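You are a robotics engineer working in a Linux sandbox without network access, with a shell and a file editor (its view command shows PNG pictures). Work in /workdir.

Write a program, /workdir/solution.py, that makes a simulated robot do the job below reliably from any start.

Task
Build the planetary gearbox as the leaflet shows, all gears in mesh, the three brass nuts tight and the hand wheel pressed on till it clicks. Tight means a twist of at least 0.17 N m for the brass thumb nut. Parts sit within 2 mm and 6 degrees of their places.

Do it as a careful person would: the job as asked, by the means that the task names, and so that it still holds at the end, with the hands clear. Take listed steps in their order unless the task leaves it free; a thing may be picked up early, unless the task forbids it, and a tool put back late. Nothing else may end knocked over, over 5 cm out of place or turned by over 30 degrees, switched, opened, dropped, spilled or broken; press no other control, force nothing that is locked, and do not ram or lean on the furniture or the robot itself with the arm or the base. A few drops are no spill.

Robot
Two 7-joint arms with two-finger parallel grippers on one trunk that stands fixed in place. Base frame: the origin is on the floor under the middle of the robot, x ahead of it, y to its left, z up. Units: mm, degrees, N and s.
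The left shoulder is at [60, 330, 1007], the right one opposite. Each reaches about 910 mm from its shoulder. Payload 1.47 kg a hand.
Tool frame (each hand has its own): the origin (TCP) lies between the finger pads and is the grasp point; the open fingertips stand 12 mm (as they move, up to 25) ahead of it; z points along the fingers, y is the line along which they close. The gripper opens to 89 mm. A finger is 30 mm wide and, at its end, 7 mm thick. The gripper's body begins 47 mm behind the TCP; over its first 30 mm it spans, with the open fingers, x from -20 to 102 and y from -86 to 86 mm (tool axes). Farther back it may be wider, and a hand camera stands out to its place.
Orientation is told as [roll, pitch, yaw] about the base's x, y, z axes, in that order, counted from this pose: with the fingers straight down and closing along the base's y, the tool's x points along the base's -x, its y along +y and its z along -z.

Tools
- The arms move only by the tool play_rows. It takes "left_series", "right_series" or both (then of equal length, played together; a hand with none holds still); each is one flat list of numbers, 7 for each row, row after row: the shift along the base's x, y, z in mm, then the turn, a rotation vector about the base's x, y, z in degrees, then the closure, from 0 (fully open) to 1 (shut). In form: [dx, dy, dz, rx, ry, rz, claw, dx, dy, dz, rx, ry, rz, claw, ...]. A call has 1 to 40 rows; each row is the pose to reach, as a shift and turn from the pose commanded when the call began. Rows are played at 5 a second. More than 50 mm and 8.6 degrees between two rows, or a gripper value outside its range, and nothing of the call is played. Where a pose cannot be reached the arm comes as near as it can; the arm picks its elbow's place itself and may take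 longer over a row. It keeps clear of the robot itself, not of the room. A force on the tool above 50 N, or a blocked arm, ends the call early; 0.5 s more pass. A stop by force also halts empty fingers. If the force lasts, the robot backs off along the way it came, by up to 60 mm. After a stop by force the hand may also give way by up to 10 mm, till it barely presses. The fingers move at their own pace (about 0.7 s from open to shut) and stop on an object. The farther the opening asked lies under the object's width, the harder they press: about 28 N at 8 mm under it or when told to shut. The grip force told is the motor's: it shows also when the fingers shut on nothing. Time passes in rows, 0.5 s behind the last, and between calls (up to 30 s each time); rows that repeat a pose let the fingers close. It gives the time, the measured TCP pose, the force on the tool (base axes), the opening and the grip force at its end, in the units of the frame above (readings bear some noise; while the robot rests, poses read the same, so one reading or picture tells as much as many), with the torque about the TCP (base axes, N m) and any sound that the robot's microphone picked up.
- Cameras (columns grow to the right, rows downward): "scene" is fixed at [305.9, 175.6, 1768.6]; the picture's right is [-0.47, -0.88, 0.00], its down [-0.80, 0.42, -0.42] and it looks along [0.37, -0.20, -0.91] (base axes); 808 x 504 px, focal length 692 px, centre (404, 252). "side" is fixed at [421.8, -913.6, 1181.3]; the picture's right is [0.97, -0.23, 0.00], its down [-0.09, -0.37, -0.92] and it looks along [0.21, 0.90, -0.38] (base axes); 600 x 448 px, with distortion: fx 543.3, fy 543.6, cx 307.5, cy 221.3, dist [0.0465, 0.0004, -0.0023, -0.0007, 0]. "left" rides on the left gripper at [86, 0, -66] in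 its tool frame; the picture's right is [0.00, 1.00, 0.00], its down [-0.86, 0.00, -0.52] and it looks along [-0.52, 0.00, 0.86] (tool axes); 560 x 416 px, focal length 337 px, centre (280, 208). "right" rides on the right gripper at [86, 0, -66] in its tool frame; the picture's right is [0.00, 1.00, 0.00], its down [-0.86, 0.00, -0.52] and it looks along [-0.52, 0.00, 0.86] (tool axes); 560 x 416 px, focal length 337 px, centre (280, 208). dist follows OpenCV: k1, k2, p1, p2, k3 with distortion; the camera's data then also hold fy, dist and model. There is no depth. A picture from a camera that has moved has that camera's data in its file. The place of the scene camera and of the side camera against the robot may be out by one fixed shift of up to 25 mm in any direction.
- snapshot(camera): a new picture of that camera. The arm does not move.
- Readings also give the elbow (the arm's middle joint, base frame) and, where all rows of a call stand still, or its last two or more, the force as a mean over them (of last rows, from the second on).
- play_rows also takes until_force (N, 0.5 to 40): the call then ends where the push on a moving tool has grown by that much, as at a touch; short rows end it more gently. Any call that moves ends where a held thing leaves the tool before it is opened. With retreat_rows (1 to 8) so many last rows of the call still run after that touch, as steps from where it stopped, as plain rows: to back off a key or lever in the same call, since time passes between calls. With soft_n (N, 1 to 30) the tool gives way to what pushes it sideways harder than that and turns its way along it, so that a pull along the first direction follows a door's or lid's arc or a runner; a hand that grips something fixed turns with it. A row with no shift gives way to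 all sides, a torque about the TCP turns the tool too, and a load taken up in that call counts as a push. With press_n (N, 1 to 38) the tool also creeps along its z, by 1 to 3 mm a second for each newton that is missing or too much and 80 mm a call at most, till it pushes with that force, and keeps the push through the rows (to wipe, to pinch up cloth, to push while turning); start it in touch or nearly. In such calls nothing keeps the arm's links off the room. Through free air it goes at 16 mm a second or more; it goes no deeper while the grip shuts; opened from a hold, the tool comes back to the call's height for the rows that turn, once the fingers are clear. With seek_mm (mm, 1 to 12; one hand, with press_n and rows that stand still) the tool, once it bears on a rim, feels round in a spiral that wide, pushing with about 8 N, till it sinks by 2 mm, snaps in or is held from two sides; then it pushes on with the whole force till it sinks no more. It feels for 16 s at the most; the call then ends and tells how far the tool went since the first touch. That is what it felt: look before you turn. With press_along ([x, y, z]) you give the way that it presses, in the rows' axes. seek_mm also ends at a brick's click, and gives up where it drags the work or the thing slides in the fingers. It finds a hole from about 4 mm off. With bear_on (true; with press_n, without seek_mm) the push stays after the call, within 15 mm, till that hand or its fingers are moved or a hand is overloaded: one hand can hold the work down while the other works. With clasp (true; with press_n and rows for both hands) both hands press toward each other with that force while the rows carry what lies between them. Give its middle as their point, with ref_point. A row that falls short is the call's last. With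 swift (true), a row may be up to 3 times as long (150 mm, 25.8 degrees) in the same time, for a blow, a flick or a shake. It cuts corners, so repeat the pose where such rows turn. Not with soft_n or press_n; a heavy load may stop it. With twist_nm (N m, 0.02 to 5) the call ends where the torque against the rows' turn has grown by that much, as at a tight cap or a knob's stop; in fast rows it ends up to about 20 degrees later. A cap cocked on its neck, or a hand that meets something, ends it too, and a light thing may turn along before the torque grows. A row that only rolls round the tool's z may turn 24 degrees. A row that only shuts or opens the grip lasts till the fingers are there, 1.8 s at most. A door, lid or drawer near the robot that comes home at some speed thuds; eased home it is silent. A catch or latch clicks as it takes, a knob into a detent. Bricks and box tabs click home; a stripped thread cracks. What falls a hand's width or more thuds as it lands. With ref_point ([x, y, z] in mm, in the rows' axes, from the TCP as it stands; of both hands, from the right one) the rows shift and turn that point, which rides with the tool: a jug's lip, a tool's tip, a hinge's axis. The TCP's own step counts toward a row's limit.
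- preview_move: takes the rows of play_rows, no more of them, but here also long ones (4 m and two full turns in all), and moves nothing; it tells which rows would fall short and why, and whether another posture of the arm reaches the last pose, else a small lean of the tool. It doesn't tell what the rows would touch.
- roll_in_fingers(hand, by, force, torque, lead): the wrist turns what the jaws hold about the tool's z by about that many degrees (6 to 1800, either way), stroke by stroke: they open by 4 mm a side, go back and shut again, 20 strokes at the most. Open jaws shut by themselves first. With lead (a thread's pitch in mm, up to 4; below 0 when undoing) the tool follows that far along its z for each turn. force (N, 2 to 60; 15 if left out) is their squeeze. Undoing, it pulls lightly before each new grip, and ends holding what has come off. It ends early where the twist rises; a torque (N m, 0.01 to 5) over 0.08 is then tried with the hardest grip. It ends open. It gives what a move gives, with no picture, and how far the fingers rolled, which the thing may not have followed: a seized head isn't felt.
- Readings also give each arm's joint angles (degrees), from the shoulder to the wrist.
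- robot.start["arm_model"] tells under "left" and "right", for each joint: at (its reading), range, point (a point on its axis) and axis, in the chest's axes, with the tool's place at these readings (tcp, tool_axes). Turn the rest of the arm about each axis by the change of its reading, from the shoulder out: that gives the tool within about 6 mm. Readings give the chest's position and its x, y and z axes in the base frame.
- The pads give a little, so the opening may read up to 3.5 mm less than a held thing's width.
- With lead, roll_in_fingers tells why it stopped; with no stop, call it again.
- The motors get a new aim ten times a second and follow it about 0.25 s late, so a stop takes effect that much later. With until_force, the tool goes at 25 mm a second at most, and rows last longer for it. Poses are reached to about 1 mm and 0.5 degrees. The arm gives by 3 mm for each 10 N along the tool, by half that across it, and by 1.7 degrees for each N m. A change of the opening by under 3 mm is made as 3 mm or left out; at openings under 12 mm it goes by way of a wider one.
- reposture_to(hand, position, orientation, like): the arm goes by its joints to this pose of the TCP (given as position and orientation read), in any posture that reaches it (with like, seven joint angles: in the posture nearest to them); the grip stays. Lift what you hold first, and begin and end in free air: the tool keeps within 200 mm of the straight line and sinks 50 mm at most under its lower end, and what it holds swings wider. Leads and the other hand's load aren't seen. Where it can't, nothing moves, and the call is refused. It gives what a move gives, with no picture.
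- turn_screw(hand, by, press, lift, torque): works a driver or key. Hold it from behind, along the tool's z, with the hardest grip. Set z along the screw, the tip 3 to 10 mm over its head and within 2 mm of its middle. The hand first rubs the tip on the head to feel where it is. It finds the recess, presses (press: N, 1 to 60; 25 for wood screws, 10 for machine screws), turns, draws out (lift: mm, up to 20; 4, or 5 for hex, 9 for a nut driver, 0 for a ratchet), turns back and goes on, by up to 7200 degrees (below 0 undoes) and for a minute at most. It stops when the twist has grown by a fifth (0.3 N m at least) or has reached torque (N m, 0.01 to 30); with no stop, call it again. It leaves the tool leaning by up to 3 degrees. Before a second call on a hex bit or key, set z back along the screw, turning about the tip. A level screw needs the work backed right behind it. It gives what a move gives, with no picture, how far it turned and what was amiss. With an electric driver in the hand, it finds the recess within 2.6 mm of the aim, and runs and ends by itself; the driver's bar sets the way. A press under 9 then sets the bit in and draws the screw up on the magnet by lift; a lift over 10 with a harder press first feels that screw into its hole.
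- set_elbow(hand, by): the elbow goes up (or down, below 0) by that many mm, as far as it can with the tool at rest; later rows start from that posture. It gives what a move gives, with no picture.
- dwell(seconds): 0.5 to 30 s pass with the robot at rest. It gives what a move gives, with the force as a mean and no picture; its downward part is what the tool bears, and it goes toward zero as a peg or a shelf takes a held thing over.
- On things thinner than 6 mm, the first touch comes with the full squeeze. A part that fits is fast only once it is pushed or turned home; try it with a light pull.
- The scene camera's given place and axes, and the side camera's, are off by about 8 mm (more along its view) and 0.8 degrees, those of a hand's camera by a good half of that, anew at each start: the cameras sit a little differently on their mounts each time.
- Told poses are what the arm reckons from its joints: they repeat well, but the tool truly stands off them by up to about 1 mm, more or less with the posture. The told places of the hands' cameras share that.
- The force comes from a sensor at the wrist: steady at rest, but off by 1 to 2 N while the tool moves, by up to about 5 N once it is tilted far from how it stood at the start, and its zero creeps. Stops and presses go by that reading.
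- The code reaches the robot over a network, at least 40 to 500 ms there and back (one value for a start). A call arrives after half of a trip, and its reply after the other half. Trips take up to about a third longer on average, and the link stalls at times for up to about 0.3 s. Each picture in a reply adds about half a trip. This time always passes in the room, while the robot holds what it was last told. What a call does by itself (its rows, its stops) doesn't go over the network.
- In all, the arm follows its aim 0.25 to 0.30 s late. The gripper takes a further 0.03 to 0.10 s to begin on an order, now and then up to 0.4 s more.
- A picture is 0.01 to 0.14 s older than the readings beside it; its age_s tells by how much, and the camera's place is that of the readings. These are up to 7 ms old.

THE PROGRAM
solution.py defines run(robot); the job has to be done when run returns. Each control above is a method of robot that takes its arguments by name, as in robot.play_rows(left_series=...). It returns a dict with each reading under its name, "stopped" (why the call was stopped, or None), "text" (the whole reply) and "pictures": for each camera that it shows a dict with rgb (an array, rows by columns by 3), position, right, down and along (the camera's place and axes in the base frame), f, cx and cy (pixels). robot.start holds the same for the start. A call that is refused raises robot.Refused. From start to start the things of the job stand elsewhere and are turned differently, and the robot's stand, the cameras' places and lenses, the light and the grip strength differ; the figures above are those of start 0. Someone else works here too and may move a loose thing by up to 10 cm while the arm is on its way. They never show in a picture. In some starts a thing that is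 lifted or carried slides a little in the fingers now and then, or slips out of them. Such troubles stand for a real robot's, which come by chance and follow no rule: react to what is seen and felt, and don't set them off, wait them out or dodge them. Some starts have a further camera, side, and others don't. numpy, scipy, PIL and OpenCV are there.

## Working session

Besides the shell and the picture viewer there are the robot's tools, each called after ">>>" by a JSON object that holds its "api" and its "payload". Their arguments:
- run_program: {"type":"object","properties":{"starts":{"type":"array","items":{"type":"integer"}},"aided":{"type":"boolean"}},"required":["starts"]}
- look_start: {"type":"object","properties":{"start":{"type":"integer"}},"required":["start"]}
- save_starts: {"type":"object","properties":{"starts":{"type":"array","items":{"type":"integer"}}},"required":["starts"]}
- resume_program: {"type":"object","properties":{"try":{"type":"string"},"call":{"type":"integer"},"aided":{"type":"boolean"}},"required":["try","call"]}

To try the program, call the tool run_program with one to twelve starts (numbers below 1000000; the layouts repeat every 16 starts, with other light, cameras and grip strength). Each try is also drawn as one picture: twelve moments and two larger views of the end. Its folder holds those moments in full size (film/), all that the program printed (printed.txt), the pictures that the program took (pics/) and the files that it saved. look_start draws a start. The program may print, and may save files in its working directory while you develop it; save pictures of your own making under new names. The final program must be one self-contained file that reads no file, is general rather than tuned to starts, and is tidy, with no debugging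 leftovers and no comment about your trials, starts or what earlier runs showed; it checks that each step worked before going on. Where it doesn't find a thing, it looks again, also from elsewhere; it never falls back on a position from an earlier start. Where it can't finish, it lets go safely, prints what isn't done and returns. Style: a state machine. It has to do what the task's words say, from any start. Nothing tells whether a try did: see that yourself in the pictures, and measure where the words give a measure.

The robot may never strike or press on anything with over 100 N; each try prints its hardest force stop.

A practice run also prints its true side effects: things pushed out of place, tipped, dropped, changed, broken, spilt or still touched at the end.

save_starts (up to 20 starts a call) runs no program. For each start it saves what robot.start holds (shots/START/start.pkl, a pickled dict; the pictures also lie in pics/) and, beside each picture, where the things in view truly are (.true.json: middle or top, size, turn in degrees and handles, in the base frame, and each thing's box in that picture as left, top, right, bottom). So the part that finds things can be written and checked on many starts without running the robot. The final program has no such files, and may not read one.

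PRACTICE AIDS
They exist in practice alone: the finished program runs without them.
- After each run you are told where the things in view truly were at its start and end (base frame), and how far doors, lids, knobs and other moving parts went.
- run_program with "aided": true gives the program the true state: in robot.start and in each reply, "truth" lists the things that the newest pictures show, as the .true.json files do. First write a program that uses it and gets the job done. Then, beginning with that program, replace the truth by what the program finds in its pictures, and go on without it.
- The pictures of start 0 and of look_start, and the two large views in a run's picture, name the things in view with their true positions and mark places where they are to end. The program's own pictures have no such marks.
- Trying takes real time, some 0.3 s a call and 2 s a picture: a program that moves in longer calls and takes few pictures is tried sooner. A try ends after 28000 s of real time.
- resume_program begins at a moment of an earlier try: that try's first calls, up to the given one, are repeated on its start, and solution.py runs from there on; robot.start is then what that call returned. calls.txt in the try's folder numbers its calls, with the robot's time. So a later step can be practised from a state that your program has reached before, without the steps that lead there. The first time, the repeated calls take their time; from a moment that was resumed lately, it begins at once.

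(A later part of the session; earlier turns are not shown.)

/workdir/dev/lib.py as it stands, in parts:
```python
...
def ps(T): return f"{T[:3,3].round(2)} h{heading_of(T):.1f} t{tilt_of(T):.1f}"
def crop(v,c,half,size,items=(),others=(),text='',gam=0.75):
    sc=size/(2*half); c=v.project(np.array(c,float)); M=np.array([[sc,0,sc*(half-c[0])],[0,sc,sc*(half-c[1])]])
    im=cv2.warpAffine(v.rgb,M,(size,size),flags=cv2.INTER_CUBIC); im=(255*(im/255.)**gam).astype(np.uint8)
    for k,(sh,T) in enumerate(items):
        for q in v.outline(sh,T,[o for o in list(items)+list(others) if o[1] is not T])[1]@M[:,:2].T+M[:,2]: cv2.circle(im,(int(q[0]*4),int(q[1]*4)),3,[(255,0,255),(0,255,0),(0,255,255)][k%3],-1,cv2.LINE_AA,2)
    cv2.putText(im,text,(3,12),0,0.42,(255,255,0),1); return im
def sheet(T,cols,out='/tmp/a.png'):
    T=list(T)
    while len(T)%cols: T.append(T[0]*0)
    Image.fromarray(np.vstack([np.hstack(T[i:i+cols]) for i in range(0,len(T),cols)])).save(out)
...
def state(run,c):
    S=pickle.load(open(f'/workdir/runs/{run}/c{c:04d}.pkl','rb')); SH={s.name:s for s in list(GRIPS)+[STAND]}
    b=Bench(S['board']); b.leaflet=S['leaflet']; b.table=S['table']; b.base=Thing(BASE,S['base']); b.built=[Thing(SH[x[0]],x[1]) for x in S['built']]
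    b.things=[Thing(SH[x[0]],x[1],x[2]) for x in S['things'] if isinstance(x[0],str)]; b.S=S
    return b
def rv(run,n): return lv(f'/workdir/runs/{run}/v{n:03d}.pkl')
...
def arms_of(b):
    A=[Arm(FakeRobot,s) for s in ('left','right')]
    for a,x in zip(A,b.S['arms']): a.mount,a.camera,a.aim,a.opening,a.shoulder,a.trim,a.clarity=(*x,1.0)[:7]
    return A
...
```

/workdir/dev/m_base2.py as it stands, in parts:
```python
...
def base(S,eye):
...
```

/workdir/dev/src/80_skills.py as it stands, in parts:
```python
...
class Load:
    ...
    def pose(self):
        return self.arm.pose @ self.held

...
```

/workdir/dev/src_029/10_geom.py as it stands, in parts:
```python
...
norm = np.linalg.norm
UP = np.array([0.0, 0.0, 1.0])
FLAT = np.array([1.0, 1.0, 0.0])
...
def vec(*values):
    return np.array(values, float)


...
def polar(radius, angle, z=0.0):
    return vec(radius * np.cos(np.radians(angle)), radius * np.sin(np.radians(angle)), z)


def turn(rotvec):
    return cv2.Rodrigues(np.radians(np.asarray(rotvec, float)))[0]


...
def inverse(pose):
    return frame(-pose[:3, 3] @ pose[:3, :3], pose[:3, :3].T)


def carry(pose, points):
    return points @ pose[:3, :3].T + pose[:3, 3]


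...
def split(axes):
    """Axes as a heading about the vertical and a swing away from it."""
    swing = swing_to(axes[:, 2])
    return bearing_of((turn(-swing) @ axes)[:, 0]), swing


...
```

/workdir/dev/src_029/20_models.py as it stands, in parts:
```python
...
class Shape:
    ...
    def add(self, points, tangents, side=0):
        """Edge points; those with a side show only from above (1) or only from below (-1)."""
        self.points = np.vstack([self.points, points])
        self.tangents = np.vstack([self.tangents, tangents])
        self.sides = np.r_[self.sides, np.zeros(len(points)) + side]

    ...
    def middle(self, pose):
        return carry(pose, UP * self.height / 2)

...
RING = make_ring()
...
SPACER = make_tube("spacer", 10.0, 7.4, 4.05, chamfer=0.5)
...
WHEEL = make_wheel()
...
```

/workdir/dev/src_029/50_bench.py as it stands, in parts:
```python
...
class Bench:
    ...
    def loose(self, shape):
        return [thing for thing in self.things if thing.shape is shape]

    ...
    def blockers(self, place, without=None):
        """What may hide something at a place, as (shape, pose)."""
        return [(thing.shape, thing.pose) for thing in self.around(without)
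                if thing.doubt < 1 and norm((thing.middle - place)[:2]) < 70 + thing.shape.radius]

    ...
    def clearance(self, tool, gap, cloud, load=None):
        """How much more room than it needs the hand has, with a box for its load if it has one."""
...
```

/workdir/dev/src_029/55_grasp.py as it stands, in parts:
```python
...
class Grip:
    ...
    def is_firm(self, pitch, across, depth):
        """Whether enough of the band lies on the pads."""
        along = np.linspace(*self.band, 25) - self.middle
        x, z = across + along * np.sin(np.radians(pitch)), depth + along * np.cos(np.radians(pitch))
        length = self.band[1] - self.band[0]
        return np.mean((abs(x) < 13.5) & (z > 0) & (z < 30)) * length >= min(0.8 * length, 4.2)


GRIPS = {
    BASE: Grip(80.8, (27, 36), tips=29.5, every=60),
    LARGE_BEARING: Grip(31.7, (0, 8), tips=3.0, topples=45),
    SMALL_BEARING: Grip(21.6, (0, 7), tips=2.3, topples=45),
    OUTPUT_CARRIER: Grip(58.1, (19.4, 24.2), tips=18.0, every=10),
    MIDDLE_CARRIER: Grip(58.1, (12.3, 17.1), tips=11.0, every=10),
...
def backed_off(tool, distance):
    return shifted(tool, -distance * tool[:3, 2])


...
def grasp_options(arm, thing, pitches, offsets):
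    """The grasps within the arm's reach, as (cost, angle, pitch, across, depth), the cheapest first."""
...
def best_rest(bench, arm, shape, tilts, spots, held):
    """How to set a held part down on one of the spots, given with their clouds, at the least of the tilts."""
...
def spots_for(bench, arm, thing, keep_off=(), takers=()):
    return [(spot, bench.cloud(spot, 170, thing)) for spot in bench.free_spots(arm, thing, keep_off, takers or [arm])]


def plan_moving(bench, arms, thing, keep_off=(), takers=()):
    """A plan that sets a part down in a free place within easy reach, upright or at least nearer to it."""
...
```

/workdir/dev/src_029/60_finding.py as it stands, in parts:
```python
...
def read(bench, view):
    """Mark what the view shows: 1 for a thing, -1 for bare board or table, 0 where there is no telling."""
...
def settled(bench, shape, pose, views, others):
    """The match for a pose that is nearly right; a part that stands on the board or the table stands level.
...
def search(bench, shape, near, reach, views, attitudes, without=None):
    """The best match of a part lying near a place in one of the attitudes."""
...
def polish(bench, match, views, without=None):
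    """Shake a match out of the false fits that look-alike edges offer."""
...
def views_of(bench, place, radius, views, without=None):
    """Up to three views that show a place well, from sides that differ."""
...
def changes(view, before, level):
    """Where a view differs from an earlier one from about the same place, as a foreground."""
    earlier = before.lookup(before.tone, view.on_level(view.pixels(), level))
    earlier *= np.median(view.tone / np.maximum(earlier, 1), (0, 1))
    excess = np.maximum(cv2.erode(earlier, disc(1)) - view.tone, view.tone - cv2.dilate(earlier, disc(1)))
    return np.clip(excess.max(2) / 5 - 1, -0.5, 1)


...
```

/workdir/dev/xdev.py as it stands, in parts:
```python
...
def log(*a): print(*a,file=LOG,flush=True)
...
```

```bash
cd /workdir/runs; grep -n "TROUBLE\|DROP\|ONBOX" 029_start10/log.txt; tail -60 029_start10/log.txt | cut -c1-200
```

```text
42:  DROPS [0, 3, 5, 11, 12, 99]
43:  DROP large bearing [-1.2  5.9  6.1] 1 gap 21.7
44:TROUBLE fit_part dropped on purpose [14, -2]
47:  ONBOX large bearing v43 ('[ 0.12  3.81 34.61] h15.4 t23.4', np.float64(0.83), np.float32(0.94))
128:  DROP planet [-1.7 -1.8 20.7] 5 gap 14.1
129:TROUBLE fit_part dropped on purpose [6, -11]
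132:  ONBOX planet v86 ('[23.02 -0.51 47.17] h20.3 t2.1', np.float64(0.68), np.float32(0.94))
176:  DROP ring [ 1.3 -2.1 20.2] -1 gap 70.9
177:TROUBLE fit_part dropped on purpose [4, -11]
180:  ONBOX ring v110 ('[ 0.63  0.07 35.48] h0.1 t0.1', np.float64(0.76), np.float32(0.88))
311:  DROP input sun [-13.8  -2.5   9.4] -5 gap 7.6
312:TROUBLE fit_part dropped on purpose [13, -3]
346:  DROP cover [ 5.4  2.6 15.7] 5 gap 22.0
347:TROUBLE fit_part dropped on purpose [-8, 12]
417:TROUBLE move_part the right arm did not get through [-6, 7]
  held0 v243 [ 0.09  0.13 31.86] p-0.1 r-0.2 h44.7 0.72
  !stop t2216.6 p[ 705.1  -361.7   773.43] F[ 0.5  0.1 -0.9] M[-0.02, 0.11, -0.02] g45.2/24.2 stopped in row 10 (right hand): the force on the tool change 
       [ 0.6 -0.5  4.5]
CHECK 767 t2220 choose cover
  inspect cover v245 [699.47 137.87 768.72] h119.6 t179.6
CHECK 772 t2233 plan_move cover
  inspect spacer v247 [ 645.8  -243.02  753.7 ] h0.1 t0.0
CHECK 777 t2277 move_part cover
  grip spacer right g14.1 F[ 0.5  0.4 -0.2] [ 0.48 -0.01 28.53] p-0.1 r0.1 h-14.7
  held0 v249 [ 0.23 -0.09 28.53] p-0.1 r0.1 h-14.7 0.67
  !stop t2294.0 p[ 644.8  -240.2   783.03] F[ 0.5  0.2 -0.5] M[-0.03, 0.07, -0.01] g14.1/26.0 stopped in row 10 (right hand): the force on the tool change 
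       [-0.5  0.6  3.2]
CHECK 787 t2297 choose cover
  inspect cover v251 [699.36 137.77 768.71] h121.2 t179.6
CHECK 792 t2311 plan_move cover
  inspect spacer v253 [ 645.25 -240.6   753.7 ] h-5.9 t0.0
CHECK 798 t2356 move_part cover
  grip spacer right g14.1 F[ 0.3  0.  -0.6] [-0.28  0.03 29.63] p0.1 r-0.3 h-15.1
  held0 v255 [-0.88 -0.12 29.62] p0.1 r-0.3 h-15.1 0.62
  !stop t2376.1 p[ 633.8  -204.7   782.83] F[ 0.5  0.  -0.4] M[-0.01, 0.05, -0.02] g14.1/26.2 stopped in row 10 (right hand): the force on the tool change 
       [0.3 0.  3. ]
CHECK 809 t2379 choose cover
  inspect cover v257 [699.59 137.72 768.65] h106.4 t179.7
CHECK 815 t2394 plan_move cover
  inspect spacer v259 [ 634.19 -204.88  753.7 ] h-2.8 t0.0
CHECK 821 t2440 move_part cover
  grip spacer right g14.1 F[ 0.1 -0.2 -0.9] [-0.03  0.04 28.23] p-0.1 r-0.5 h-14.8
  held0 v261 [-0.07  0.07 28.22] p-0.1 r-0.5 h-14.8 0.66
  !stop t2457.9 p[ 634.3  -204.5   782.13] F[ 0.4 -0.3 -0.8] M[0.03, 0.04, -0.02] g14.1/26.6 stopped in row 10 (right hand): the force on the tool change 
       [0.8 0.2 2.3]
CHECK 831 t2461 choose cover
  inspect cover v263 [699.49 137.93 768.75] h121.0 t179.7
CHECK 836 t2475 plan_move cover
  inspect spacer v265 [ 634.18 -204.66  753.7 ] h-2.8 t0.0
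CHECK 842 t2520 move_part cover
  grip spacer right g14.1 F[ 0.1 -0.3 -0.4] [ 0.44 -0.03 28.72] p-0.1 r0.3 h-15.5
  held0 v267 [-0.04 -0.21 28.72] p-0.1 r0.3 h-15.5 0.65
  !stop t2539.2 p[ 632.   -385.2   768.73] F[ 0.3 -0.2 -0.4] M[0.01, 0.07, -0.03] g14.1/21.7 stopped in row 10 (right hand): the force on the tool change 
       [-0.4 -0.5  2.9]
CHECK 852 t2542 choose cover
  inspect cover v269 [699.47 137.89 768.83] h-32.0 t179.6
CHECK 857 t2555 plan_move cover
  inspect nut v271 [ 576.53 -262.32  753.7 ] h-0.3 t0.0
CHECK 862 t2599 move_part cover
  grip nut right g23.9 F[-0.2  0.1 -0.7] [-0.09  0.01 30.23] p-0.2 r-0.1 h-15.2
  held0 v273 [ 0.65  0.17 30.23] p-0.2 r-0.1 h-15.2 0.78
  !stop t2615.5 p[ 585.2  -253.    784.73] F[ 0.2 -0.2 -0.4] M[0.02, 0.05, -0.03] g23.9/26.4 stopped in row 10 (right hand): the force on the tool change 
       [0.1 0.  3.4]
CHECK 872 t2618 choose cover
  inspect cover v275 [699.5  137.85 768.85] h81.9 t179.7
CHECK 877 t2632 plan_move cover
  inspect nut v277 [ 586.04 -253.48  753.7 ] h-4.4 t0.0
CHECK 883 t2677 move_part cover
  grip nut right g23.9 F[ 0.4 -0.2 -0.6] [-0.21  0.01 30.43] p-0.2 r-0.1 h-15.1
  held0 v279 [-0.31 -0.18 30.43] p-0.2 r-0.1 h-15.1 0.72
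  !stop t2693.4 p[ 609.   -228.8   784.63] F[ 0.6 -0.2 -0.9] M[0.01, 0.06, -0.02] g23.9/25.2 stopped in row 10 (right hand): the force on the tool change 
       [-0.   0.4  3.3]
CHECK 893 t2696 choose cover
  inspect cover v281 [699.58 137.79 768.87] h-139.3 t179.7
CHECK 898 t2710 finish cover
```

```bash
cd /workdir/runs; grep -n "TROUBLE\|DROP\|ONBOX" 029_start9/log.txt; grep -n -A40 "ONBOX spacer" 029_start9/log.txt | cut -c1-200 | head -70
```

```text
30:TROUBLE fetch the large bearing is no longer where it was [-13, 21]
39:  DROPS [0, 6, 10, 13, 17, 99]
40:  DROP large bearing [-24.2   6.4  11.2] 6 gap 21.1
41:TROUBLE fit_part dropped on purpose [8, 2]
44:  ONBOX large bearing v45 ('[-22.05   6.07  35.95] h1.1 t0.2', np.float64(0.9), np.float32(0.98))
159:  DROP middle carrier [ 5.9  0.9 17.2] -6 gap 47.7
160:TROUBLE fit_part dropped on purpose [-3, 19]
163:  ONBOX middle carrier v102 ('[ 2.9  -1.5  51.74] h11.3 t20.3', np.float64(0.8), np.float32(0.98))
224:TROUBLE fit_part the left arm did not get through [11, -7]
269:  DROP ring [ 6.7 39.4 10.3] -3 gap 70.7
270:TROUBLE fit_part dropped on purpose [5, -7]
273:  ONBOX ring v159 None
290:TROUBLE fit_part the ring does not go in [8, -6]
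370:  DROP small bearing [-21.2 -13.3  14.4] 1 gap 11.5
371:TROUBLE fit_part dropped on purpose [22, -6]
374:  ONBOX small bearing v218 ('[-18.41 -13.88  83.91] h36.4 t24.7', np.float64(0.81), np.float32(0.98))
502:  DROP spacer [-25.   -0.2  15.8] -1 gap 4.0
503:TROUBLE fit_part dropped on purpose [8, -8]
506:  ONBOX spacer v271 ('[-20.79   1.38  80.2 ] h0.0 t0.7', np.float64(0.8), np.float32(0.95))
506:  ONBOX spacer v271 ('[-20.79   1.38  80.2 ] h0.0 t0.7', np.float64(0.8), np.float32(0.95))
507-CHECK 839 t2648 review spacer
508-CHECK 839 t2648 choose spacer
509-  inspect spacer v273 None
510-CHECK 849 t2686 choose spacer
511-CHECK 849 t2686 search spacer
512-CHECK 875 t2756 review spacer
513-CHECK 875 t2756 choose spacer
514-CHECK 875 t2756 search spacer
515-CHECK 897 t2814 review spacer
516-CHECK 897 t2814 choose spacer
517-CHECK 897 t2814 search spacer
518-CHECK 920 t2878 review spacer
519-CHECK 920 t2878 choose spacer
520-CHECK 920 t2878 search spacer
521-CHECK 920 t2878 finish spacer
```

```bash
cd /workdir/dev; cat py; cat t_exam.py | head -40; ./py <<'E'
run='029_start9'
b=state(run,839); V=[rv(run,272),rv(run,273)]
for v in V: read(b,v)
th=b.loose(SPACER)[0]; print(ps(th.pose), [t.shape.name for t in b.things])
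vs=views_of(b,th.middle,7.4,V,th); print(len(vs))
m=settled(b,SPACER,th.pose,V,b.blockers(th.middle,th)); print(ps(m.pose),m.support,m.fill,m.body,m.coloured,m.discord,m.sure)
sheet([crop(v,th.middle,70,420,[(SPACER,th.pose),(SPACER,m.pose)]) for v in V]+[crop(v,th.middle,70,420) for v in V],2)
E
```

```text
#!/bin/sh
cd /workdir/dev; (echo "from lib import *"; cat) > /workdir/dev/_t$$.py; python3 _t$$.py "$@"; rm -f _t$$.py
exec(open('/workdir/dev/lib.py').read())
# examine anew what was seen leaning, or is a nut or wheel; print where the outcome differs
for run in sys.argv[1:]:
    out=[]
    for l in open(f'/workdir/runs/{run}/log.txt'):
        m=re.match(r'\s+inspect (.*) v(\d+) \[([-\d. ]+)\] h\S+ t([\d.]+)',l)
        if not m or (float(m.group(4))<3 and m.group(1) not in ('nut','hand wheel')): continue
        b,t,V=inspected(run,int(m.group(2))); old=t.pose; ok=examine(b,t,V)
        d=norm(t.shape.middle(old)-t.middle); a=angle_between(old[:3,2],t.pose[:3,2])
        out.append('.' if ok and d<0.8 and a<3 else f" {t.shape.name} v{m.group(2)} {ok} t{tilt_of(old):.0f}->{tilt_of(t.pose):.0f} d{(t.middle-t.shape.middle(old)).round(1)} ")
    print(run,''.join(out),flush=True)
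[575.59  60.22 835.71] h-1.7 t0.7 ['hand wheel', 'stand', 'large bearing', 'spacer']
2
[577.04  61.86 836.72] h-1.6 t8.5 0.40770981913398724 0.9950948 0.9950948 True 0.20565313693379156 False
```

View /tmp/a.png

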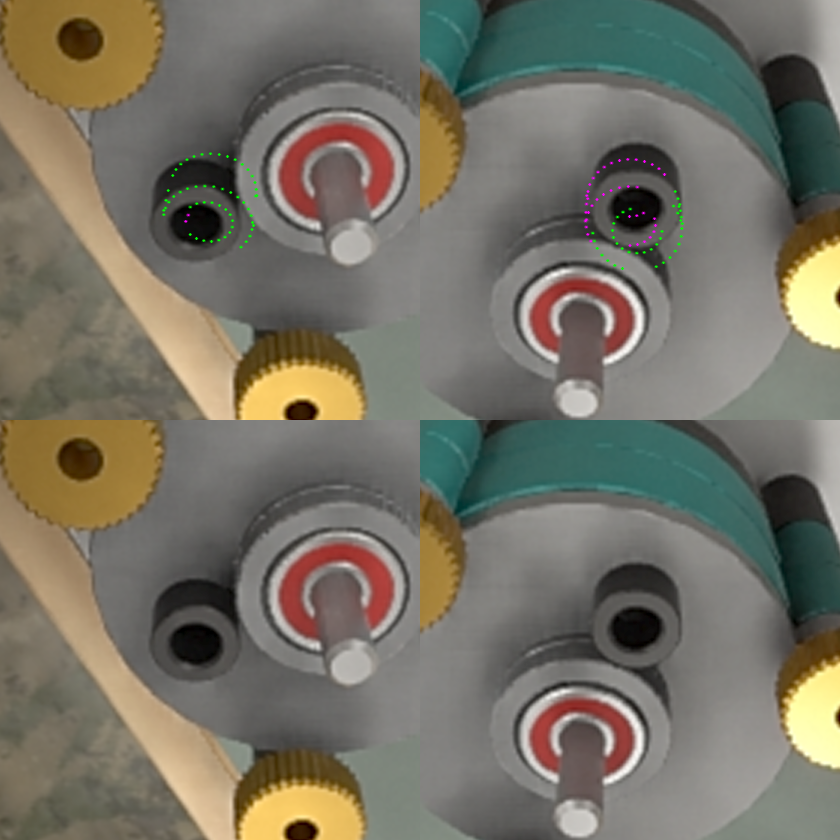

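```bash
cd /workdir/runs; for s in 7 4 11; do echo == $s; grep -n "TROUBLE\|DROP\|ONBOX" 029_start$s/log.txt; done; grep -A25 "ONBOX spacer" 029_start7/log.txt | cut -c1-160; echo; grep -A25 "ONBOX ring v149" 029_start4/log.txt | cut -c1-160;  grep -A22 "DROP hand wheel" 029_start11/log.txt | cut -c1-160
```

```text
== 7
33:  DROPS [3, 7, 13, 15, 17, 99]
93:  DROP planet [-24.8  -2.9   8.6] 2 gap 13.9
94:TROUBLE fit_part dropped on purpose [-5, 18]
97:  ONBOX planet v65 ('[ 0.46  2.64 47.43] h68.1 t2.4', np.float64(0.56), np.float32(0.91))
197:  DROP planet [ 0.7  0.7 19.1] -9 gap 13.9
198:TROUBLE fit_part dropped on purpose [10, 12]
201:  ONBOX planet v116 ('[-11.25  19.29  62.47] h-0.3 t1.4', np.float64(0.7), np.float32(0.85))
244:TROUBLE fit_part the left arm did not get through [6, -8]
308:TROUBLE fit_part the ring does not go in [35, 7]
357:TROUBLE fit_part the ring does not go in [13, -8]
474:  DROP small bearing [-13.5   3.9  14.8] -2 gap 11.5
475:TROUBLE fit_part dropped on purpose [-8, 8]
533:  DROP nut [10.4 -9.4 15.5] 2 gap 13.7
534:TROUBLE fit_part dropped on purpose [-8, 29]
537:  ONBOX nut v263 ('[-12.86  30.71  83.61] h-31.1 t38.0', np.float64(0.86), np.float32(0.99))
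605:  DROP spacer [-21.   13.5  21.4] 6 gap 5.3
606:TROUBLE fit_part dropped on purpose [-8, 9]
609:  ONBOX spacer v292 ('[-20.8   12.9   79.34] h12.1 t0.8', np.float64(0.84), np.float32(0.87))
== 4
42:  DROPS [3, 10, 11, 12, 17, 99]
98:  DROP planet [  0.5 -25.   10.8] 10 gap 14.1
99:TROUBLE fit_part dropped on purpose [-10, 17]
102:  ONBOX planet v67 ('[ 19.17 -52.56  12.42] h-1.8 t0.2', np.float64(0.78), np.float32(0.97))
112:TROUBLE fit_part the right arm did not get through [-10, 13]
272:  DROP ring [-18.6 -16.7  21.1] -3 gap 70.7
273:TROUBLE fit_part dropped on purpose [6, 7]
276:  ONBOX ring v149 None
== 11
33:  DROPS [0, 5, 11, 12, 18, 99]
34:  DROP large bearing [ 5.1 -3.1  6.8] -5 gap 21.6
35:TROUBLE fit_part dropped on purpose [-6, 8]
38:  ONBOX large bearing v39 ('[ 5.3  -2.21 34.53] h-2.3 t24.2', np.float64(0.81), np.float32(0.95))
156:  DROP ring [-2.5 -0.1 10.2] -6 gap 70.7
157:TROUBLE fit_part dropped on purpose [3, -14]
160:  ONBOX ring v98 ('[-0.31  0.07 36.31] h19.0 t0.2', np.float64(0.75), np.float32(0.89))
176:TROUBLE fit_part the ring does not go in [22, -12]
312:  DROP input sun [ 1.2  2.2 19.2] 2 gap 0.0
313:TROUBLE fit_part dropped on purpose [2, 26]
316:  ONBOX input sun v173 ('[ 9.37 -0.42 73.19] h57.2 t84.9', np.float64(0.73), np.float32(0.98))
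353:  DROP cover [ 5.4  2.6 10.9] 7 gap 22.0
354:TROUBLE fit_part dropped on purpose [4, 15]
516:  DROP hand wheel [-2.  -1.5  7.8] 6 gap 35.6
517:TROUBLE fit_part dropped on purpose [-6, 14]
529:TROUBLE plan_move there is no way to take the hand wheel [36, -11]
535:TROUBLE plan_move there is no way to take the hand wheel [-4, -11]
543:TROUBLE plan_move there is no way to take the hand wheel [16, -10]
549:TROUBLE plan_move there is no way to take the hand wheel [5, -10]
555:TROUBLE plan_move there is no way to take the hand wheel [-6, -10]
561:TROUBLE plan_move there is no way to take the hand wheel [20, -10]
567:TROUBLE plan_move there is no way to take the hand wheel [19, -9]
573:TROUBLE plan_move there is no way to take the hand wheel [30, -9]
  ONBOX spacer v292 ('[-20.8   12.9   79.34] h12.1 t0.8', np.float64(0.84), np.float32(0.87))
CHECK 1002 t2913 review spacer
CHECK 1002 t2913 choose spacer
  inspect spacer v294 [619.96 -64.19 832.56] h12.3 t0.2
CHECK 1006 t2924 plan_move spacer
  inspect hand wheel v296 [ 606.21 -360.33  753.4 ] h34.7 t0.0
CHECK 1010 t2962 move_part spacer
  grip hand wheel right g45.6 F[0.1 1.5 0.6] [ 0.11  0.03 32.3 ] p0.0 r-0.2 h44.9
  held0 v298 [ 0.02 -0.29 32.17] p0.2 r-0.2 h45.1 0.49
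  !stop t2975.9 p[ 607.9 -327.6  785.5] F[0.2 1.3 0.3] M[-0.24, 0.0, 0.01] g45.6/23.1 stopped in row 10 (right hand): the force on the tool change 
       [-0.3  0.2  2.9]
CHECK 1020 t2979 choose spacer
  inspect spacer v300 [620.14 -63.99 832.92] h18.7 t1.7
CHECK 1024 t2987 plan_move spacer
  inspect hand wheel v302 [ 609.06 -327.07  755.46] h44.8 t2.1
CHECK 1028 t3025 move_part spacer
  grip hand wheel right g45.1 F[-0.2  1.5  0.3] [-0.18 -0.02 31.95] p-0.0 r0.1 h45.0
  held0 v304 [-0.16  0.02 31.83] p-0.5 r-0.4 h45.0 0.60
  !stop t3039.1 p[ 632.7 -280.1  787.6] F[0.2 1.2 0.4] M[-0.2, 0.0, 0.01] g45.1/24.0 stopped in row 10 (right hand): the force on the tool change 
       [ 0.4 -0.1  5. ]
CHECK 1038 t3042 choose spacer
  inspect spacer v306 [620.08 -64.26 832.26] h18.6 t1.1
CHECK 1042 t3050 plan_move spacer
  inspect hand wheel v308 [ 631.82 -279.83  755.5 ] h49.9 t2.1
CHECK 1046 t3088 move_part spacer
  grip hand wheel right g45.6 F[0.  1.5 0.4] [ 0.27  0.02 32.11] p-0.1 r-0.1 h44.7

  ONBOX ring v149 None
CHECK 449 t1264 search ring
CHECK 472 t1356 review ring
  box [160] [ 616.19 -115.72  753.41] h-0.1 t0.0 0.45
  float v160 [-13.3 -16.9]c0.9/4.7 [-8.6 19.4]c0.3/4.0 [21.3 -3.4]c0.8/4.8
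CHECK 474 t1380 mesh_planets ring
  box [161] [ 616.5  -115.79  753.78] h-0.2 t0.0 0.50
  settled [-0.55 -0.03  0.14]
  box [162] [ 616.34 -115.47  753.57] h-0.0 t0.0 0.45
  float v162 [-10.5 -17.6]c0.7/1.9 [-9.3 20.3]c0.8/4.6 [22.7 -0. ]c1.1/0.5
  box [163] [ 615.88 -115.9   754.02] h-0.1 t0.0 0.47
  settled [-0.08  0.24  0.5 ]
  box [164] [ 616.1  -115.67  753.53] h-0.1 t0.0 0.49
  float v164 [-10.6 -17.8]c0.8/2.0 [-11.4  19.4]c3.2/2.7 [21.7  1.2]c1.3/1.2
  box [165] [ 616.03 -115.85  754.08] h-0.2 t0.0 0.47
  settled [0.05 0.17 0.44]
  box [166] [ 616.41 -115.28  753.42] h-0.1 t0.0 0.60
  float v166 [-10.6 -17.8]c0.9/2.0 [-11.2  19.5]c3.0/2.7 [21.6  1.2]c1.2/1.2
  box [167] [ 615.96 -115.86  754.01] h-0.1 t0.0 0.47
  settled [-0.66 -0.    0.31]
  box [168] [ 616.16 -115.08  753.5 ] h0.0 t0.0 0.57
  float v168 [-10.6 -17.9]c1.0/1.9 [-11.8  19.4]c3.2/3.0 [21.6  1.2]c1.3/1.4
  box [169] [ 616.   -115.72  754.14] h-0.1 t0.0 0.46
  settled [-0.09 -0.34  0.08]
  box [170] [ 616.47 -115.32  753.39] h-0.1 t0.0 0.61
  float v170 [-10.7 -18. ]c1.1/2.0 [-11.7  19.4]c3.3/2.9 [21.5  1.2]c1.3/1.3
  DROP hand wheel [-2.  -1.5  7.8] 6 gap 35.6
TROUBLE fit_part dropped on purpose [-6, 14]
CHECK 828 t2500 recover hand wheel
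CHECK 836 t2519 review hand wheel
CHECK 836 t2519 choose hand wheel
  inspect hand wheel v258 [ 617.53 -206.98  771.9 ] h-5.5 t180.0
CHECK 842 t2529 plan_move hand wheel
CHECK 842 t2529 move_part hand wheel
  grip hand wheel left g45.2 F[-0.3 -0.6  2.1] [ 0.58 -0.01 11.97] p-120.2 r0.1 h-63.3
  held0 v260 [ 0.54  0.4  11.91] p-120.2 r0.1 h-63.3 0.54
CHECK 854 t2569 choose hand wheel
  inspect hand wheel v262 [697.19 115.41 775.8 ] h54.7 t89.7
CHECK 859 t2577 plan_move hand wheel
TROUBLE plan_move there is no way to take the hand wheel [36, -11]
CHECK 859 t2577 recover hand wheel
CHECK 870 t2637 review hand wheel
CHECK 870 t2637 choose hand wheel
  inspect hand wheel v267 [697.08 115.53 775.43] h85.1 t89.5
CHECK 874 t2645 plan_move hand wheel
TROUBLE plan_move there is no way to take the hand wheel [-4, -11]
CHECK 874 t2645 recover hand wheel
CHECK 885 t2701 review hand wheel
CHECK 885 t2701 choose hand wheel
```

```bash
cd /workdir/dev; grep -n "CHECK\| v1[345][0-9]\|\[1[345][0-9]" ../runs/029_start4/log.txt | sed -n '1,400p' | awk -F: '$1>250 && $1<282' | cut -c1-170; ls ../runs/029_start4/c04*.pkl | tr '\n' ' '; ./py <<'E'
run='029_start4'
b=state(run,449); 
V=[rv(run,n) for n in (148,149,150,158,159)]
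print(ps(b.base.pose), [ (t.shape.name,t.middle.round()) for t in b.things])
sheet([crop(v,vec(600,-150,795),150,400) for v in V],3)
E
```

```text
251:  box [136] [ 616.32 -115.73  754.04] h-0.0 t0.0 0.67
253:  held v137 [-3.99 -0.   28.85] p4.8 r-0.1 h-44.8 0.73
254:  box [137] [ 616.29 -115.89  754.08] h-0.1 t0.0 0.66
256:  held v138 [-4.   -0.12 28.59] p4.8 r-0.1 h-44.8 0.73
257:  box [138] [ 616.31 -116.05  754.04] h-0.1 t0.0 0.67
260:CHECK 413 t1149 check planet
261:  box [140] [ 616.42 -115.84  753.62] h-0.1 t0.0 0.68
262:  float v140 [-10.8 -19.1]c0.4/0.3 [-10.6  18.6]c0.3/0.4 [21.9 -0.6]c0.7/0.6
263:  SEATED planet v140 [ 0.2 -0.3  2. ] h-0.1 t0.3 s0.71 f0.92 d0.3
264:  float v140 [-10.8 -19.1]c0.4/0.3 [-10.6  18.6]c0.3/0.4 [21.9 -0.6]c0.8/0.6
265:CHECK 417 t1154 mesh_planets ring
266:CHECK 417 t1154 choose ring
267:  inspect ring v142 [771.08 132.58 753.5 ] h113.6 t0.0
268:CHECK 422 t1172 fetch ring
270:  held0 v144 [-5.78 -0.6  19.99] p10.0 r0.2 h119.6 0.56
271:CHECK 428 t1184 fit_part ring
274:CHECK 433 t1195 recover ring
275:CHECK 443 t1223 search_gearbox ring
276:  ONBOX ring v149 None
277:CHECK 449 t1264 search ring
278:CHECK 472 t1356 review ring
281:CHECK 474 t1380 mesh_planets ring
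../runs/029_start4/c0400.pkl ../runs/029_start4/c0413.pkl ../runs/029_start4/c0417.pkl ../runs/029_start4/c0422.pkl ../runs/029_start4/c0428.pkl ../runs/029_start4/c0433.pkl ../runs/029_start4/c0443.pkl ../runs/029_start4/c0449.pkl ../runs/029_start4/c0472.pkl ../runs/029_start4/c0474.pkl [ 615.69 -115.94  753.58] h-0.1 t0.0 [('hand wheel', array([ 702., -537.,  749.])), ('nut', array([ 698., -339.,  761.])), ('nut', array([ 569., -360.,  761.])), ('nut', array([ 537., -408.,  747.])), ('small bearing', array([ 635., -377.,  757.])), ('cover', array([ 793., -477.,  761.])), ('stand', array([ 787., -305.,  764.])), ('input sun', array([ 623., -298.,  778.])), ('spacer', array([ 843., -226.,  759.])), ('small bearing', array([647.,  41., 765.]))]
```

View /tmp/a.png

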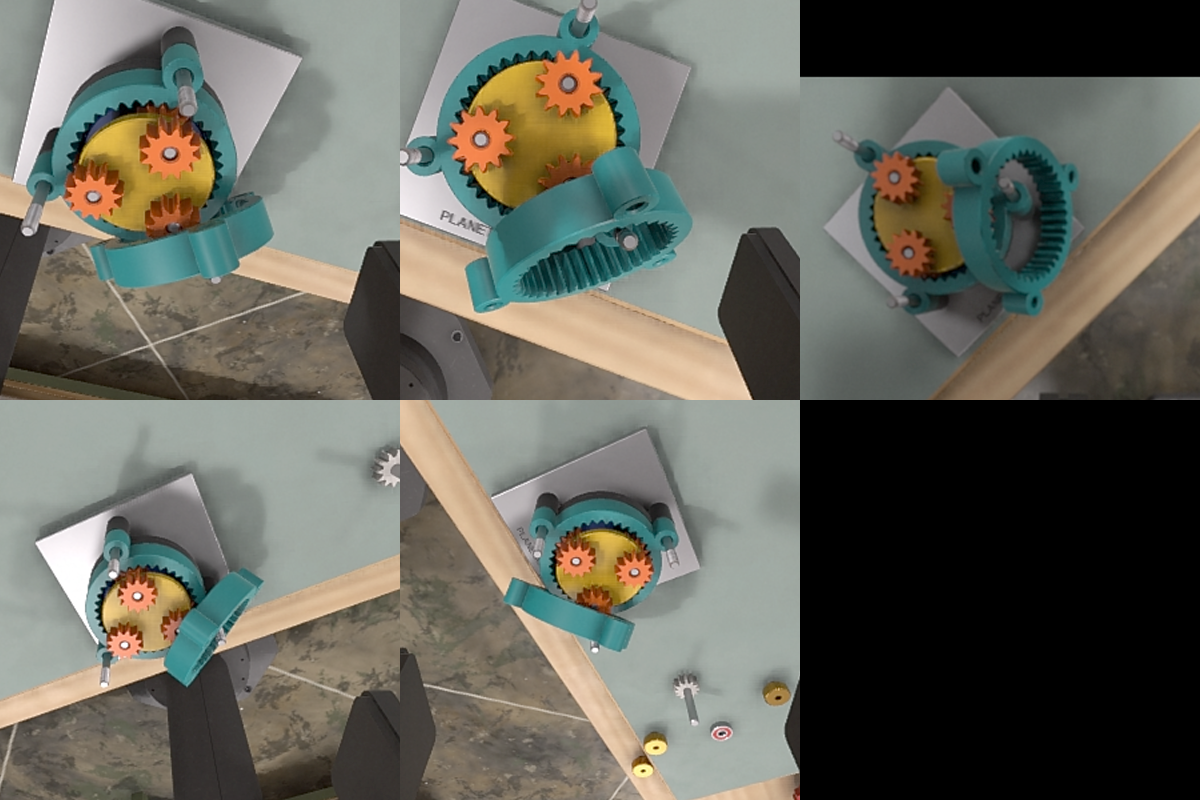

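```bash
cd /workdir/dev; ./py <<'E'
import lib
def la(shape):
    tilts = (8, 16, 26, 38, 52, 66) if shape.radius > 45 else range(15, 91 if shape.reversible else 151, 15)
    return [turn(polar(tilt, way)) for tilt in tilts for way in range(0, 360, 20)]
T=[]
for run,c,now,bef in (('029_start4',443,(148,149),(139,140)),('029_start9',None,(158,159),None)):
    if c is None:
        L=open(f'/workdir/runs/{run}/log.txt').read().split('ONBOX ring v159')[0]
        c=int(re.findall(r'CHECK (\d+)',L)[-1]); n=int(re.findall(r'SEATED \D+ v(\d+)',L)[-1]); bef=(n-1,n)
    b=state(run,c); V=[rv(run,n) for n in now]; B=[rv(run,n) for n in bef]
    for v,w in zip(V,B): read(b,v); v.foreground=changes(v,w,b.top)
    mid=b.base.pose[:3,3]*FLAT+UP*b.top; t=time.time()
    M=[polish(b,search(b,RING,mid,75,V,a(RING)),V) for a in (flat_attitudes,la)]
    for m in M: print(ps(m.pose),m.support,m.fill,m.likely,m.merit,time.time()-t)
    m=max(M,key=lambda m:m.merit); T+=[crop(v,RING.middle(m.pose),130,400,[(RING,m.pose)]) for v in V]
    th=b.add(RING,m.pose); A=arms_of(b); t=time.time()
    p=plan_moving(b,A,th); print(p and (p.arm.side,ps(p.tool),ps(p.rest)),time.time()-t)
sheet(T,2)
E
```

```text
[ 602.88 -127.33  799.67] h144.5 t7.6 0.27624364631023657 0.36195344 False 2.204850881070424 35.895663261413574
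[ 588.57 -144.58  799.28] h-100.1 t58.1 0.6876408079124956 0.95648086 True 3.3704033312486823 35.89581608772278
('right', '[ 578.43 -155.48  814.  ] h-119.3 t121.9', '[ 721.52 -248.44  773.83] h-7.0 t180.0') 0.7970843315124512
[582.2   94.02 785.11] h44.8 t35.8 0.275303642723387 0.79062694 False 2.4323085930467543 79.99663305282593
[580.07  97.8  799.58] h-76.7 t57.6 0.6254230432401624 0.9790398 True 3.4327547005191787 79.99677038192749
('left', '[574.57 109.22 815.68] h122.4 t132.3', '[633.02 241.13 773.89] h171.2 t170.0') 4.6022961139678955
```

```bash
cd /workdir/dev; ./py <<'E'
run='029_start11'
b=state(run,859); A=arms_of(b); th=b.loose(WHEEL)[0]; print(ps(th.pose), th.pose[:3,2], [(t.shape.name,t.middle.round()) for t in b.things], ps(b.base.pose))
g=GRIPS[WHEEL]
for a in A:
    o=grasp_options(a,th,range(-175,180,5),((0,),(0,)))
    print(a.side,len(o),sorted({(x[1],x[2]) for x in o if abs(x[2])<75}))
E
```

```text
[697.19 115.41 775.8 ] h54.7 t89.7 [-0.34 -0.94  0.01] [('stand', array([ 788., -205.,  762.])), ('stand', array([ 787., -205.,  762.])), ('hand wheel', array([694., 106., 776.]))] [615.38 -34.82 752.82] h-0.9 t0.0
left 76 [(np.int64(15), -70), (np.int64(15), -65), (np.int64(15), -60), (np.int64(15), -55), (np.int64(15), -50), (np.int64(15), -45), (np.int64(15), -40), (np.int64(75), -70), (np.int64(195), 40), (np.int64(195), 45), (np.int64(195), 50), (np.int64(195), 55), (np.int64(195), 60), (np.int64(195), 65), (np.int64(195), 70), (np.int64(225), 35), (np.int64(225), 40), (np.int64(225), 45), (np.int64(225), 50), (np.int64(225), 55), (np.int64(225), 60), (np.int64(225), 65), (np.int64(225), 70), (np.int64(255), 70)]
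right 43 [(np.int64(15), -70), (np.int64(15), -65), (np.int64(15), -60), (np.int64(15), -55), (np.int64(15), -50), (np.int64(15), -45), (np.int64(15), -40), (np.int64(15), -35), (np.int64(15), -30), (np.int64(75), -70), (np.int64(165), 35), (np.int64(165), 40), (np.int64(165), 45), (np.int64(165), 50), (np.int64(195), 30), (np.int64(195), 35), (np.int64(195), 40), (np.int64(195), 45), (np.int64(195), 50), (np.int64(195), 55), (np.int64(195), 60), (np.int64(195), 65), (np.int64(195), 70), (np.int64(255), 70), (np.int64(345), -50), (np.int64(345), -45), (np.int64(345), -40), (np.int64(345), -35)]
```

```bash
cd /workdir/dev; ./py <<'E'
run='029_start11'
b=state(run,859); A=arms_of(b); th=b.loose(WHEEL)[0]
g=GRIPS[WHEEL]; sh=WHEEL
own = carry(th.pose, sh.skin[norm(sh.skin[:, :2], axis=1) > g.width / 2 + 1])
cloud = np.vstack([b.cloud(th.middle, 170, th), np.c_[own, np.zeros(len(own))]])
for a in A:
    spots=spots_for(b,a,th); print(a.side,[s[0].round() for s in spots])
    for angle,pitch in ((195,70),(195,65),(195,60),(195,55),(195,50),(195,45),(195,40),(15,-60),(15,-50),(15,-45),(15,-40)):
        for across in (0,8,-8):
          tool=th.pose@g.tool(angle,pitch,across,g.depth)
          r=[round(float(b.clearance(backed_off(tool,back),gap,cloud)),1) for back,gap in ((0,g.width),(0,g.opening),(15,g.opening),(35,g.opening))]
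          print(angle,pitch,across,r,g.is_firm(pitch,across,g.depth),bool(best_rest(b,a,sh,[0,5,10],spots,inverse(g.tool(angle,pitch,across,g.depth)))))
    break
print(plan_moving(b,A,th))
E
```

```text
left [array([693., 105., 752.]), array([669., 141., 752.]), array([717., 153., 752.])]
195 70 0 [-6.0, -6.0, -6.0, -6.0] True True
195 70 8 [-6.0, -6.0, -6.0, -5.9] True False
195 70 -8 [-6.0, -6.0, -6.0, -6.0] True True
195 65 0 [-6.0, -6.0, -6.0, -6.0] True True
195 65 8 [-6.0, -6.0, -6.0, -6.0] True False
195 65 -8 [-6.0, -6.0, -6.0, -6.0] True True
195 60 0 [-6.0, -6.0, -6.0, -6.0] True True
195 60 8 [-6.0, -6.0, -6.0, -6.0] True False
195 60 -8 [-6.0, -6.0, -6.0, -6.0] True True
195 55 0 [-6.0, -6.0, -6.0, -6.0] True True
195 55 8 [-6.0, -6.0, -6.0, -6.0] True False
195 55 -8 [-6.0, -6.0, -6.0, -6.0] True True
195 50 0 [-6.0, -6.0, -6.0, -6.0] True True
195 50 8 [-6.0, -6.0, -6.0, -6.0] True False
195 50 -8 [-8.0, -8.0, -8.0, -7.7] True True
195 45 0 [-5.9, -5.9, -8.0, -8.0] True True
195 45 8 [-6.0, -6.0, -6.0, -6.0] True True
195 45 -8 [-11.6, -11.6, -8.0, -8.0] True True
195 40 0 [-16.6, -16.6, -6.9, -8.0] True True
195 40 8 [-10.5, -10.5, -8.0, -8.0] True True
195 40 -8 [-22.7, -22.7, -13.0, -8.0] True True
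15 -60 0 [4.4, 4.4, 4.4, 11.5] True False
15 -60 8 [-1.4, -1.4, -1.4, 6.9] True False
15 -60 -8 [11.1, 11.1, 11.1, 16.9] True False
15 -50 0 [-8.0, -8.0, -8.0, -8.0] True True
15 -50 8 [-8.0, -8.0, -8.0, -8.0] True True
15 -50 -8 [-4.0, -4.0, -4.0, -3.7] True False
15 -45 0 [-8.0, -8.0, -8.0, -8.0] True True
15 -45 8 [-8.0, -8.0, -8.0, -8.0] True True
15 -45 -8 [-8.0, -8.0, -8.0, -8.0] True True
15 -40 0 [-8.0, -8.0, -8.0, -8.0] True True
15 -40 8 [-8.0, -8.0, -8.0, -8.0] True True
15 -40 -8 [-8.0, -8.0, -8.0, -8.0] True True
None
```

```bash
cd /workdir/dev; grep -n -A8 "^def tool_axes" src/*.py; grep -n -A12 "def reaches\|def spare_reach" src/40_arm.py; cat t_plan.py; grep -h "inspect \(hand wheel\|nut\)" ../runs/02[2-8]_*/log.txt | awk '{t=$NF; sub("t","",t); k=$2; b=int((t+5)/10)*10; c[k" "b]++} END{for(x in c) print x,c[x]}' | sort -k1,1 -k2,2n
```

```text
src/10_geom.py:100:def tool_axes(heading, swing=(0, 0, 0)):
src/10_geom.py-101-    """Axes of a hand that points down, its camera toward the heading, then swung."""
src/10_geom.py-102-    return join(heading, swing) @ HANGING
src/10_geom.py-103-
src/10_geom.py-104-
src/10_geom.py-105-def angle_between(a, b):
src/10_geom.py-106-    return np.degrees(np.arccos(np.clip(unit(a) @ unit(b), -1, 1)))
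50:    def spare_reach(self, tool):
51-        wrist = tool[:3, 3] - WRIST_TO_TCP * tool[:3, 2] - self.shoulder
52-        along = wrist @ tool[:3, 2]
53-        return UPPER_ARM + FOREARM - np.hypot(along, norm(wrist - along * tool[:3, 2]) - WRIST_OFFSET)
54-
55:    def reaches(self, tool, spare=10.0, roll=148.0):
56-        """Whether the arm takes this pose with its elbow up and its wrist clear of its limits."""
57-        if self.spare_reach(tool) < spare:
58-            return False
59-        z = tool[:3, 2]
60-        flange = tool[:3, 3] - WRIST_TO_TCP * z - self.shoulder
61-        forearm = unit(flange)
62-        for _ in range(3):
63-            wrist = flange - WRIST_OFFSET * unit(forearm - (forearm @ z) * z)
64-            cosine = (wrist @ wrist + FOREARM ** 2 - UPPER_ARM ** 2) / (2 * norm(wrist) * FOREARM)
65-            droop = np.degrees(np.arccos(np.clip(cosine, -1, 1))) + FOREARM_BEND
66-            forearm = turn(unit(np.cross(UP, wrist)) * droop) @ unit(wrist)
67-        return (norm(wrist[:2]) > 230 and cosine < 0.995 and 22 < angle_between(forearm, z) < 150
from lib import *
SH={s.name:s for s in list(GRIPS)+[STAND]}
class FR:
    def __init__(s,i): s.start=pickle.load(open(f'/workdir/shots/{i}/start.pkl','rb'))
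def bench_of(s):
    B,L,P,F=pickle.load(open(f'/workdir/dev/found{s}.pkl','rb')); b=Bench(B); b.leaflet=L; b.base=Thing(BASE,P)
    b.table=np.array([[510-B[0,3],-BOARD_HALF[1]-150],[BOARD_HALF[0]+110,BOARD_HALF[1]+150]])
    b.things=[Thing(SH[n],p) for n,p,d in F if n in SH and p[0,3]<890]
    return b,[Arm(FR(s),x) for x in ('left','right')]
def desc(p):
    h=inverse(p.tool)@p.thing.pose
    return f"{p.arm.side[0]}{np.degrees(np.arctan2(h[0,2],-h[2,2])):.0f}"
def moved(b,p):
    T=p.rest@inverse(p.tool)@p.thing.pose; t=tilt_of(T); sh=p.thing.shape
    if t<GRIPS[sh].topples+1: T=frame(sh.middle(T),join(heading_of(T)))
    else: T=frame(T[:3,3],join(heading_of(T),unit(swing_to(T[:3,2]))*(40 if t<70 else 90)))
    p.thing.pose=shifted(T,UP*(float(b.floor(sh.middle(T)))-sh.lowest(T))); return f"{desc(p)}>{t:.0f}"
if __name__=='__main__':
  for s in map(int,sys.argv[1:]):
    b,arms=bench_of(s); out=[]; t0=time.time()
    place,crowd=work_places(b,arms)[0]; out.append(f"{place[:2,3].round()}")
    for t in crowd:
        p=plan_moving(b,arms,t,[Thing(BASE,place)]); out.append('clr '+t.shape.name[:4]+(' FAIL' if not p else moved(b,p)))
    p=plan_shifting_base(b,arms,place); out.append('base '+(desc(p) if p else 'FAIL')); b.base.pose=place
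    for st in STEPS:
        c=sorted(b.loose(st.shape),key=lambda t:norm(t.middle-b.base.middle)); o=st.shape.name[:2]+st.shape.name.split()[-1][:2]+':'
        if not c: b.built.append(Thing(st.shape,seats_for(b,st)[0])); out.append(o+'none'); continue
        t=c[0]
        for k in range(5):
            p=plan_fitting(b,arms,t,st)
            if p: o+=p.arm.side[0]+(f"t{tilt_of(t.pose):.0f}" if tilt_of(t.pose)>3 else ''); break
            q=plan_moving(b,arms,t)
            if not q: break
            o+=moved(b,q)+','
        if not p: o+=f'FAIL{t.middle.round()}t{tilt_of(t.pose):.0f}'
        b.things.remove(t); b.built.append(Thing(st.shape,p.seat if p else seats_for(b,st)[0])); out.append(o)
    print(s,f'{time.time()-t0:.0f}s',' '.join(out),flush=True)
hand 0 44
hand 10 8
hand 40 1
hand 50 2
nut 0 169
nut 30 3
nut 40 17
nut 90 20
nut 180 14
```

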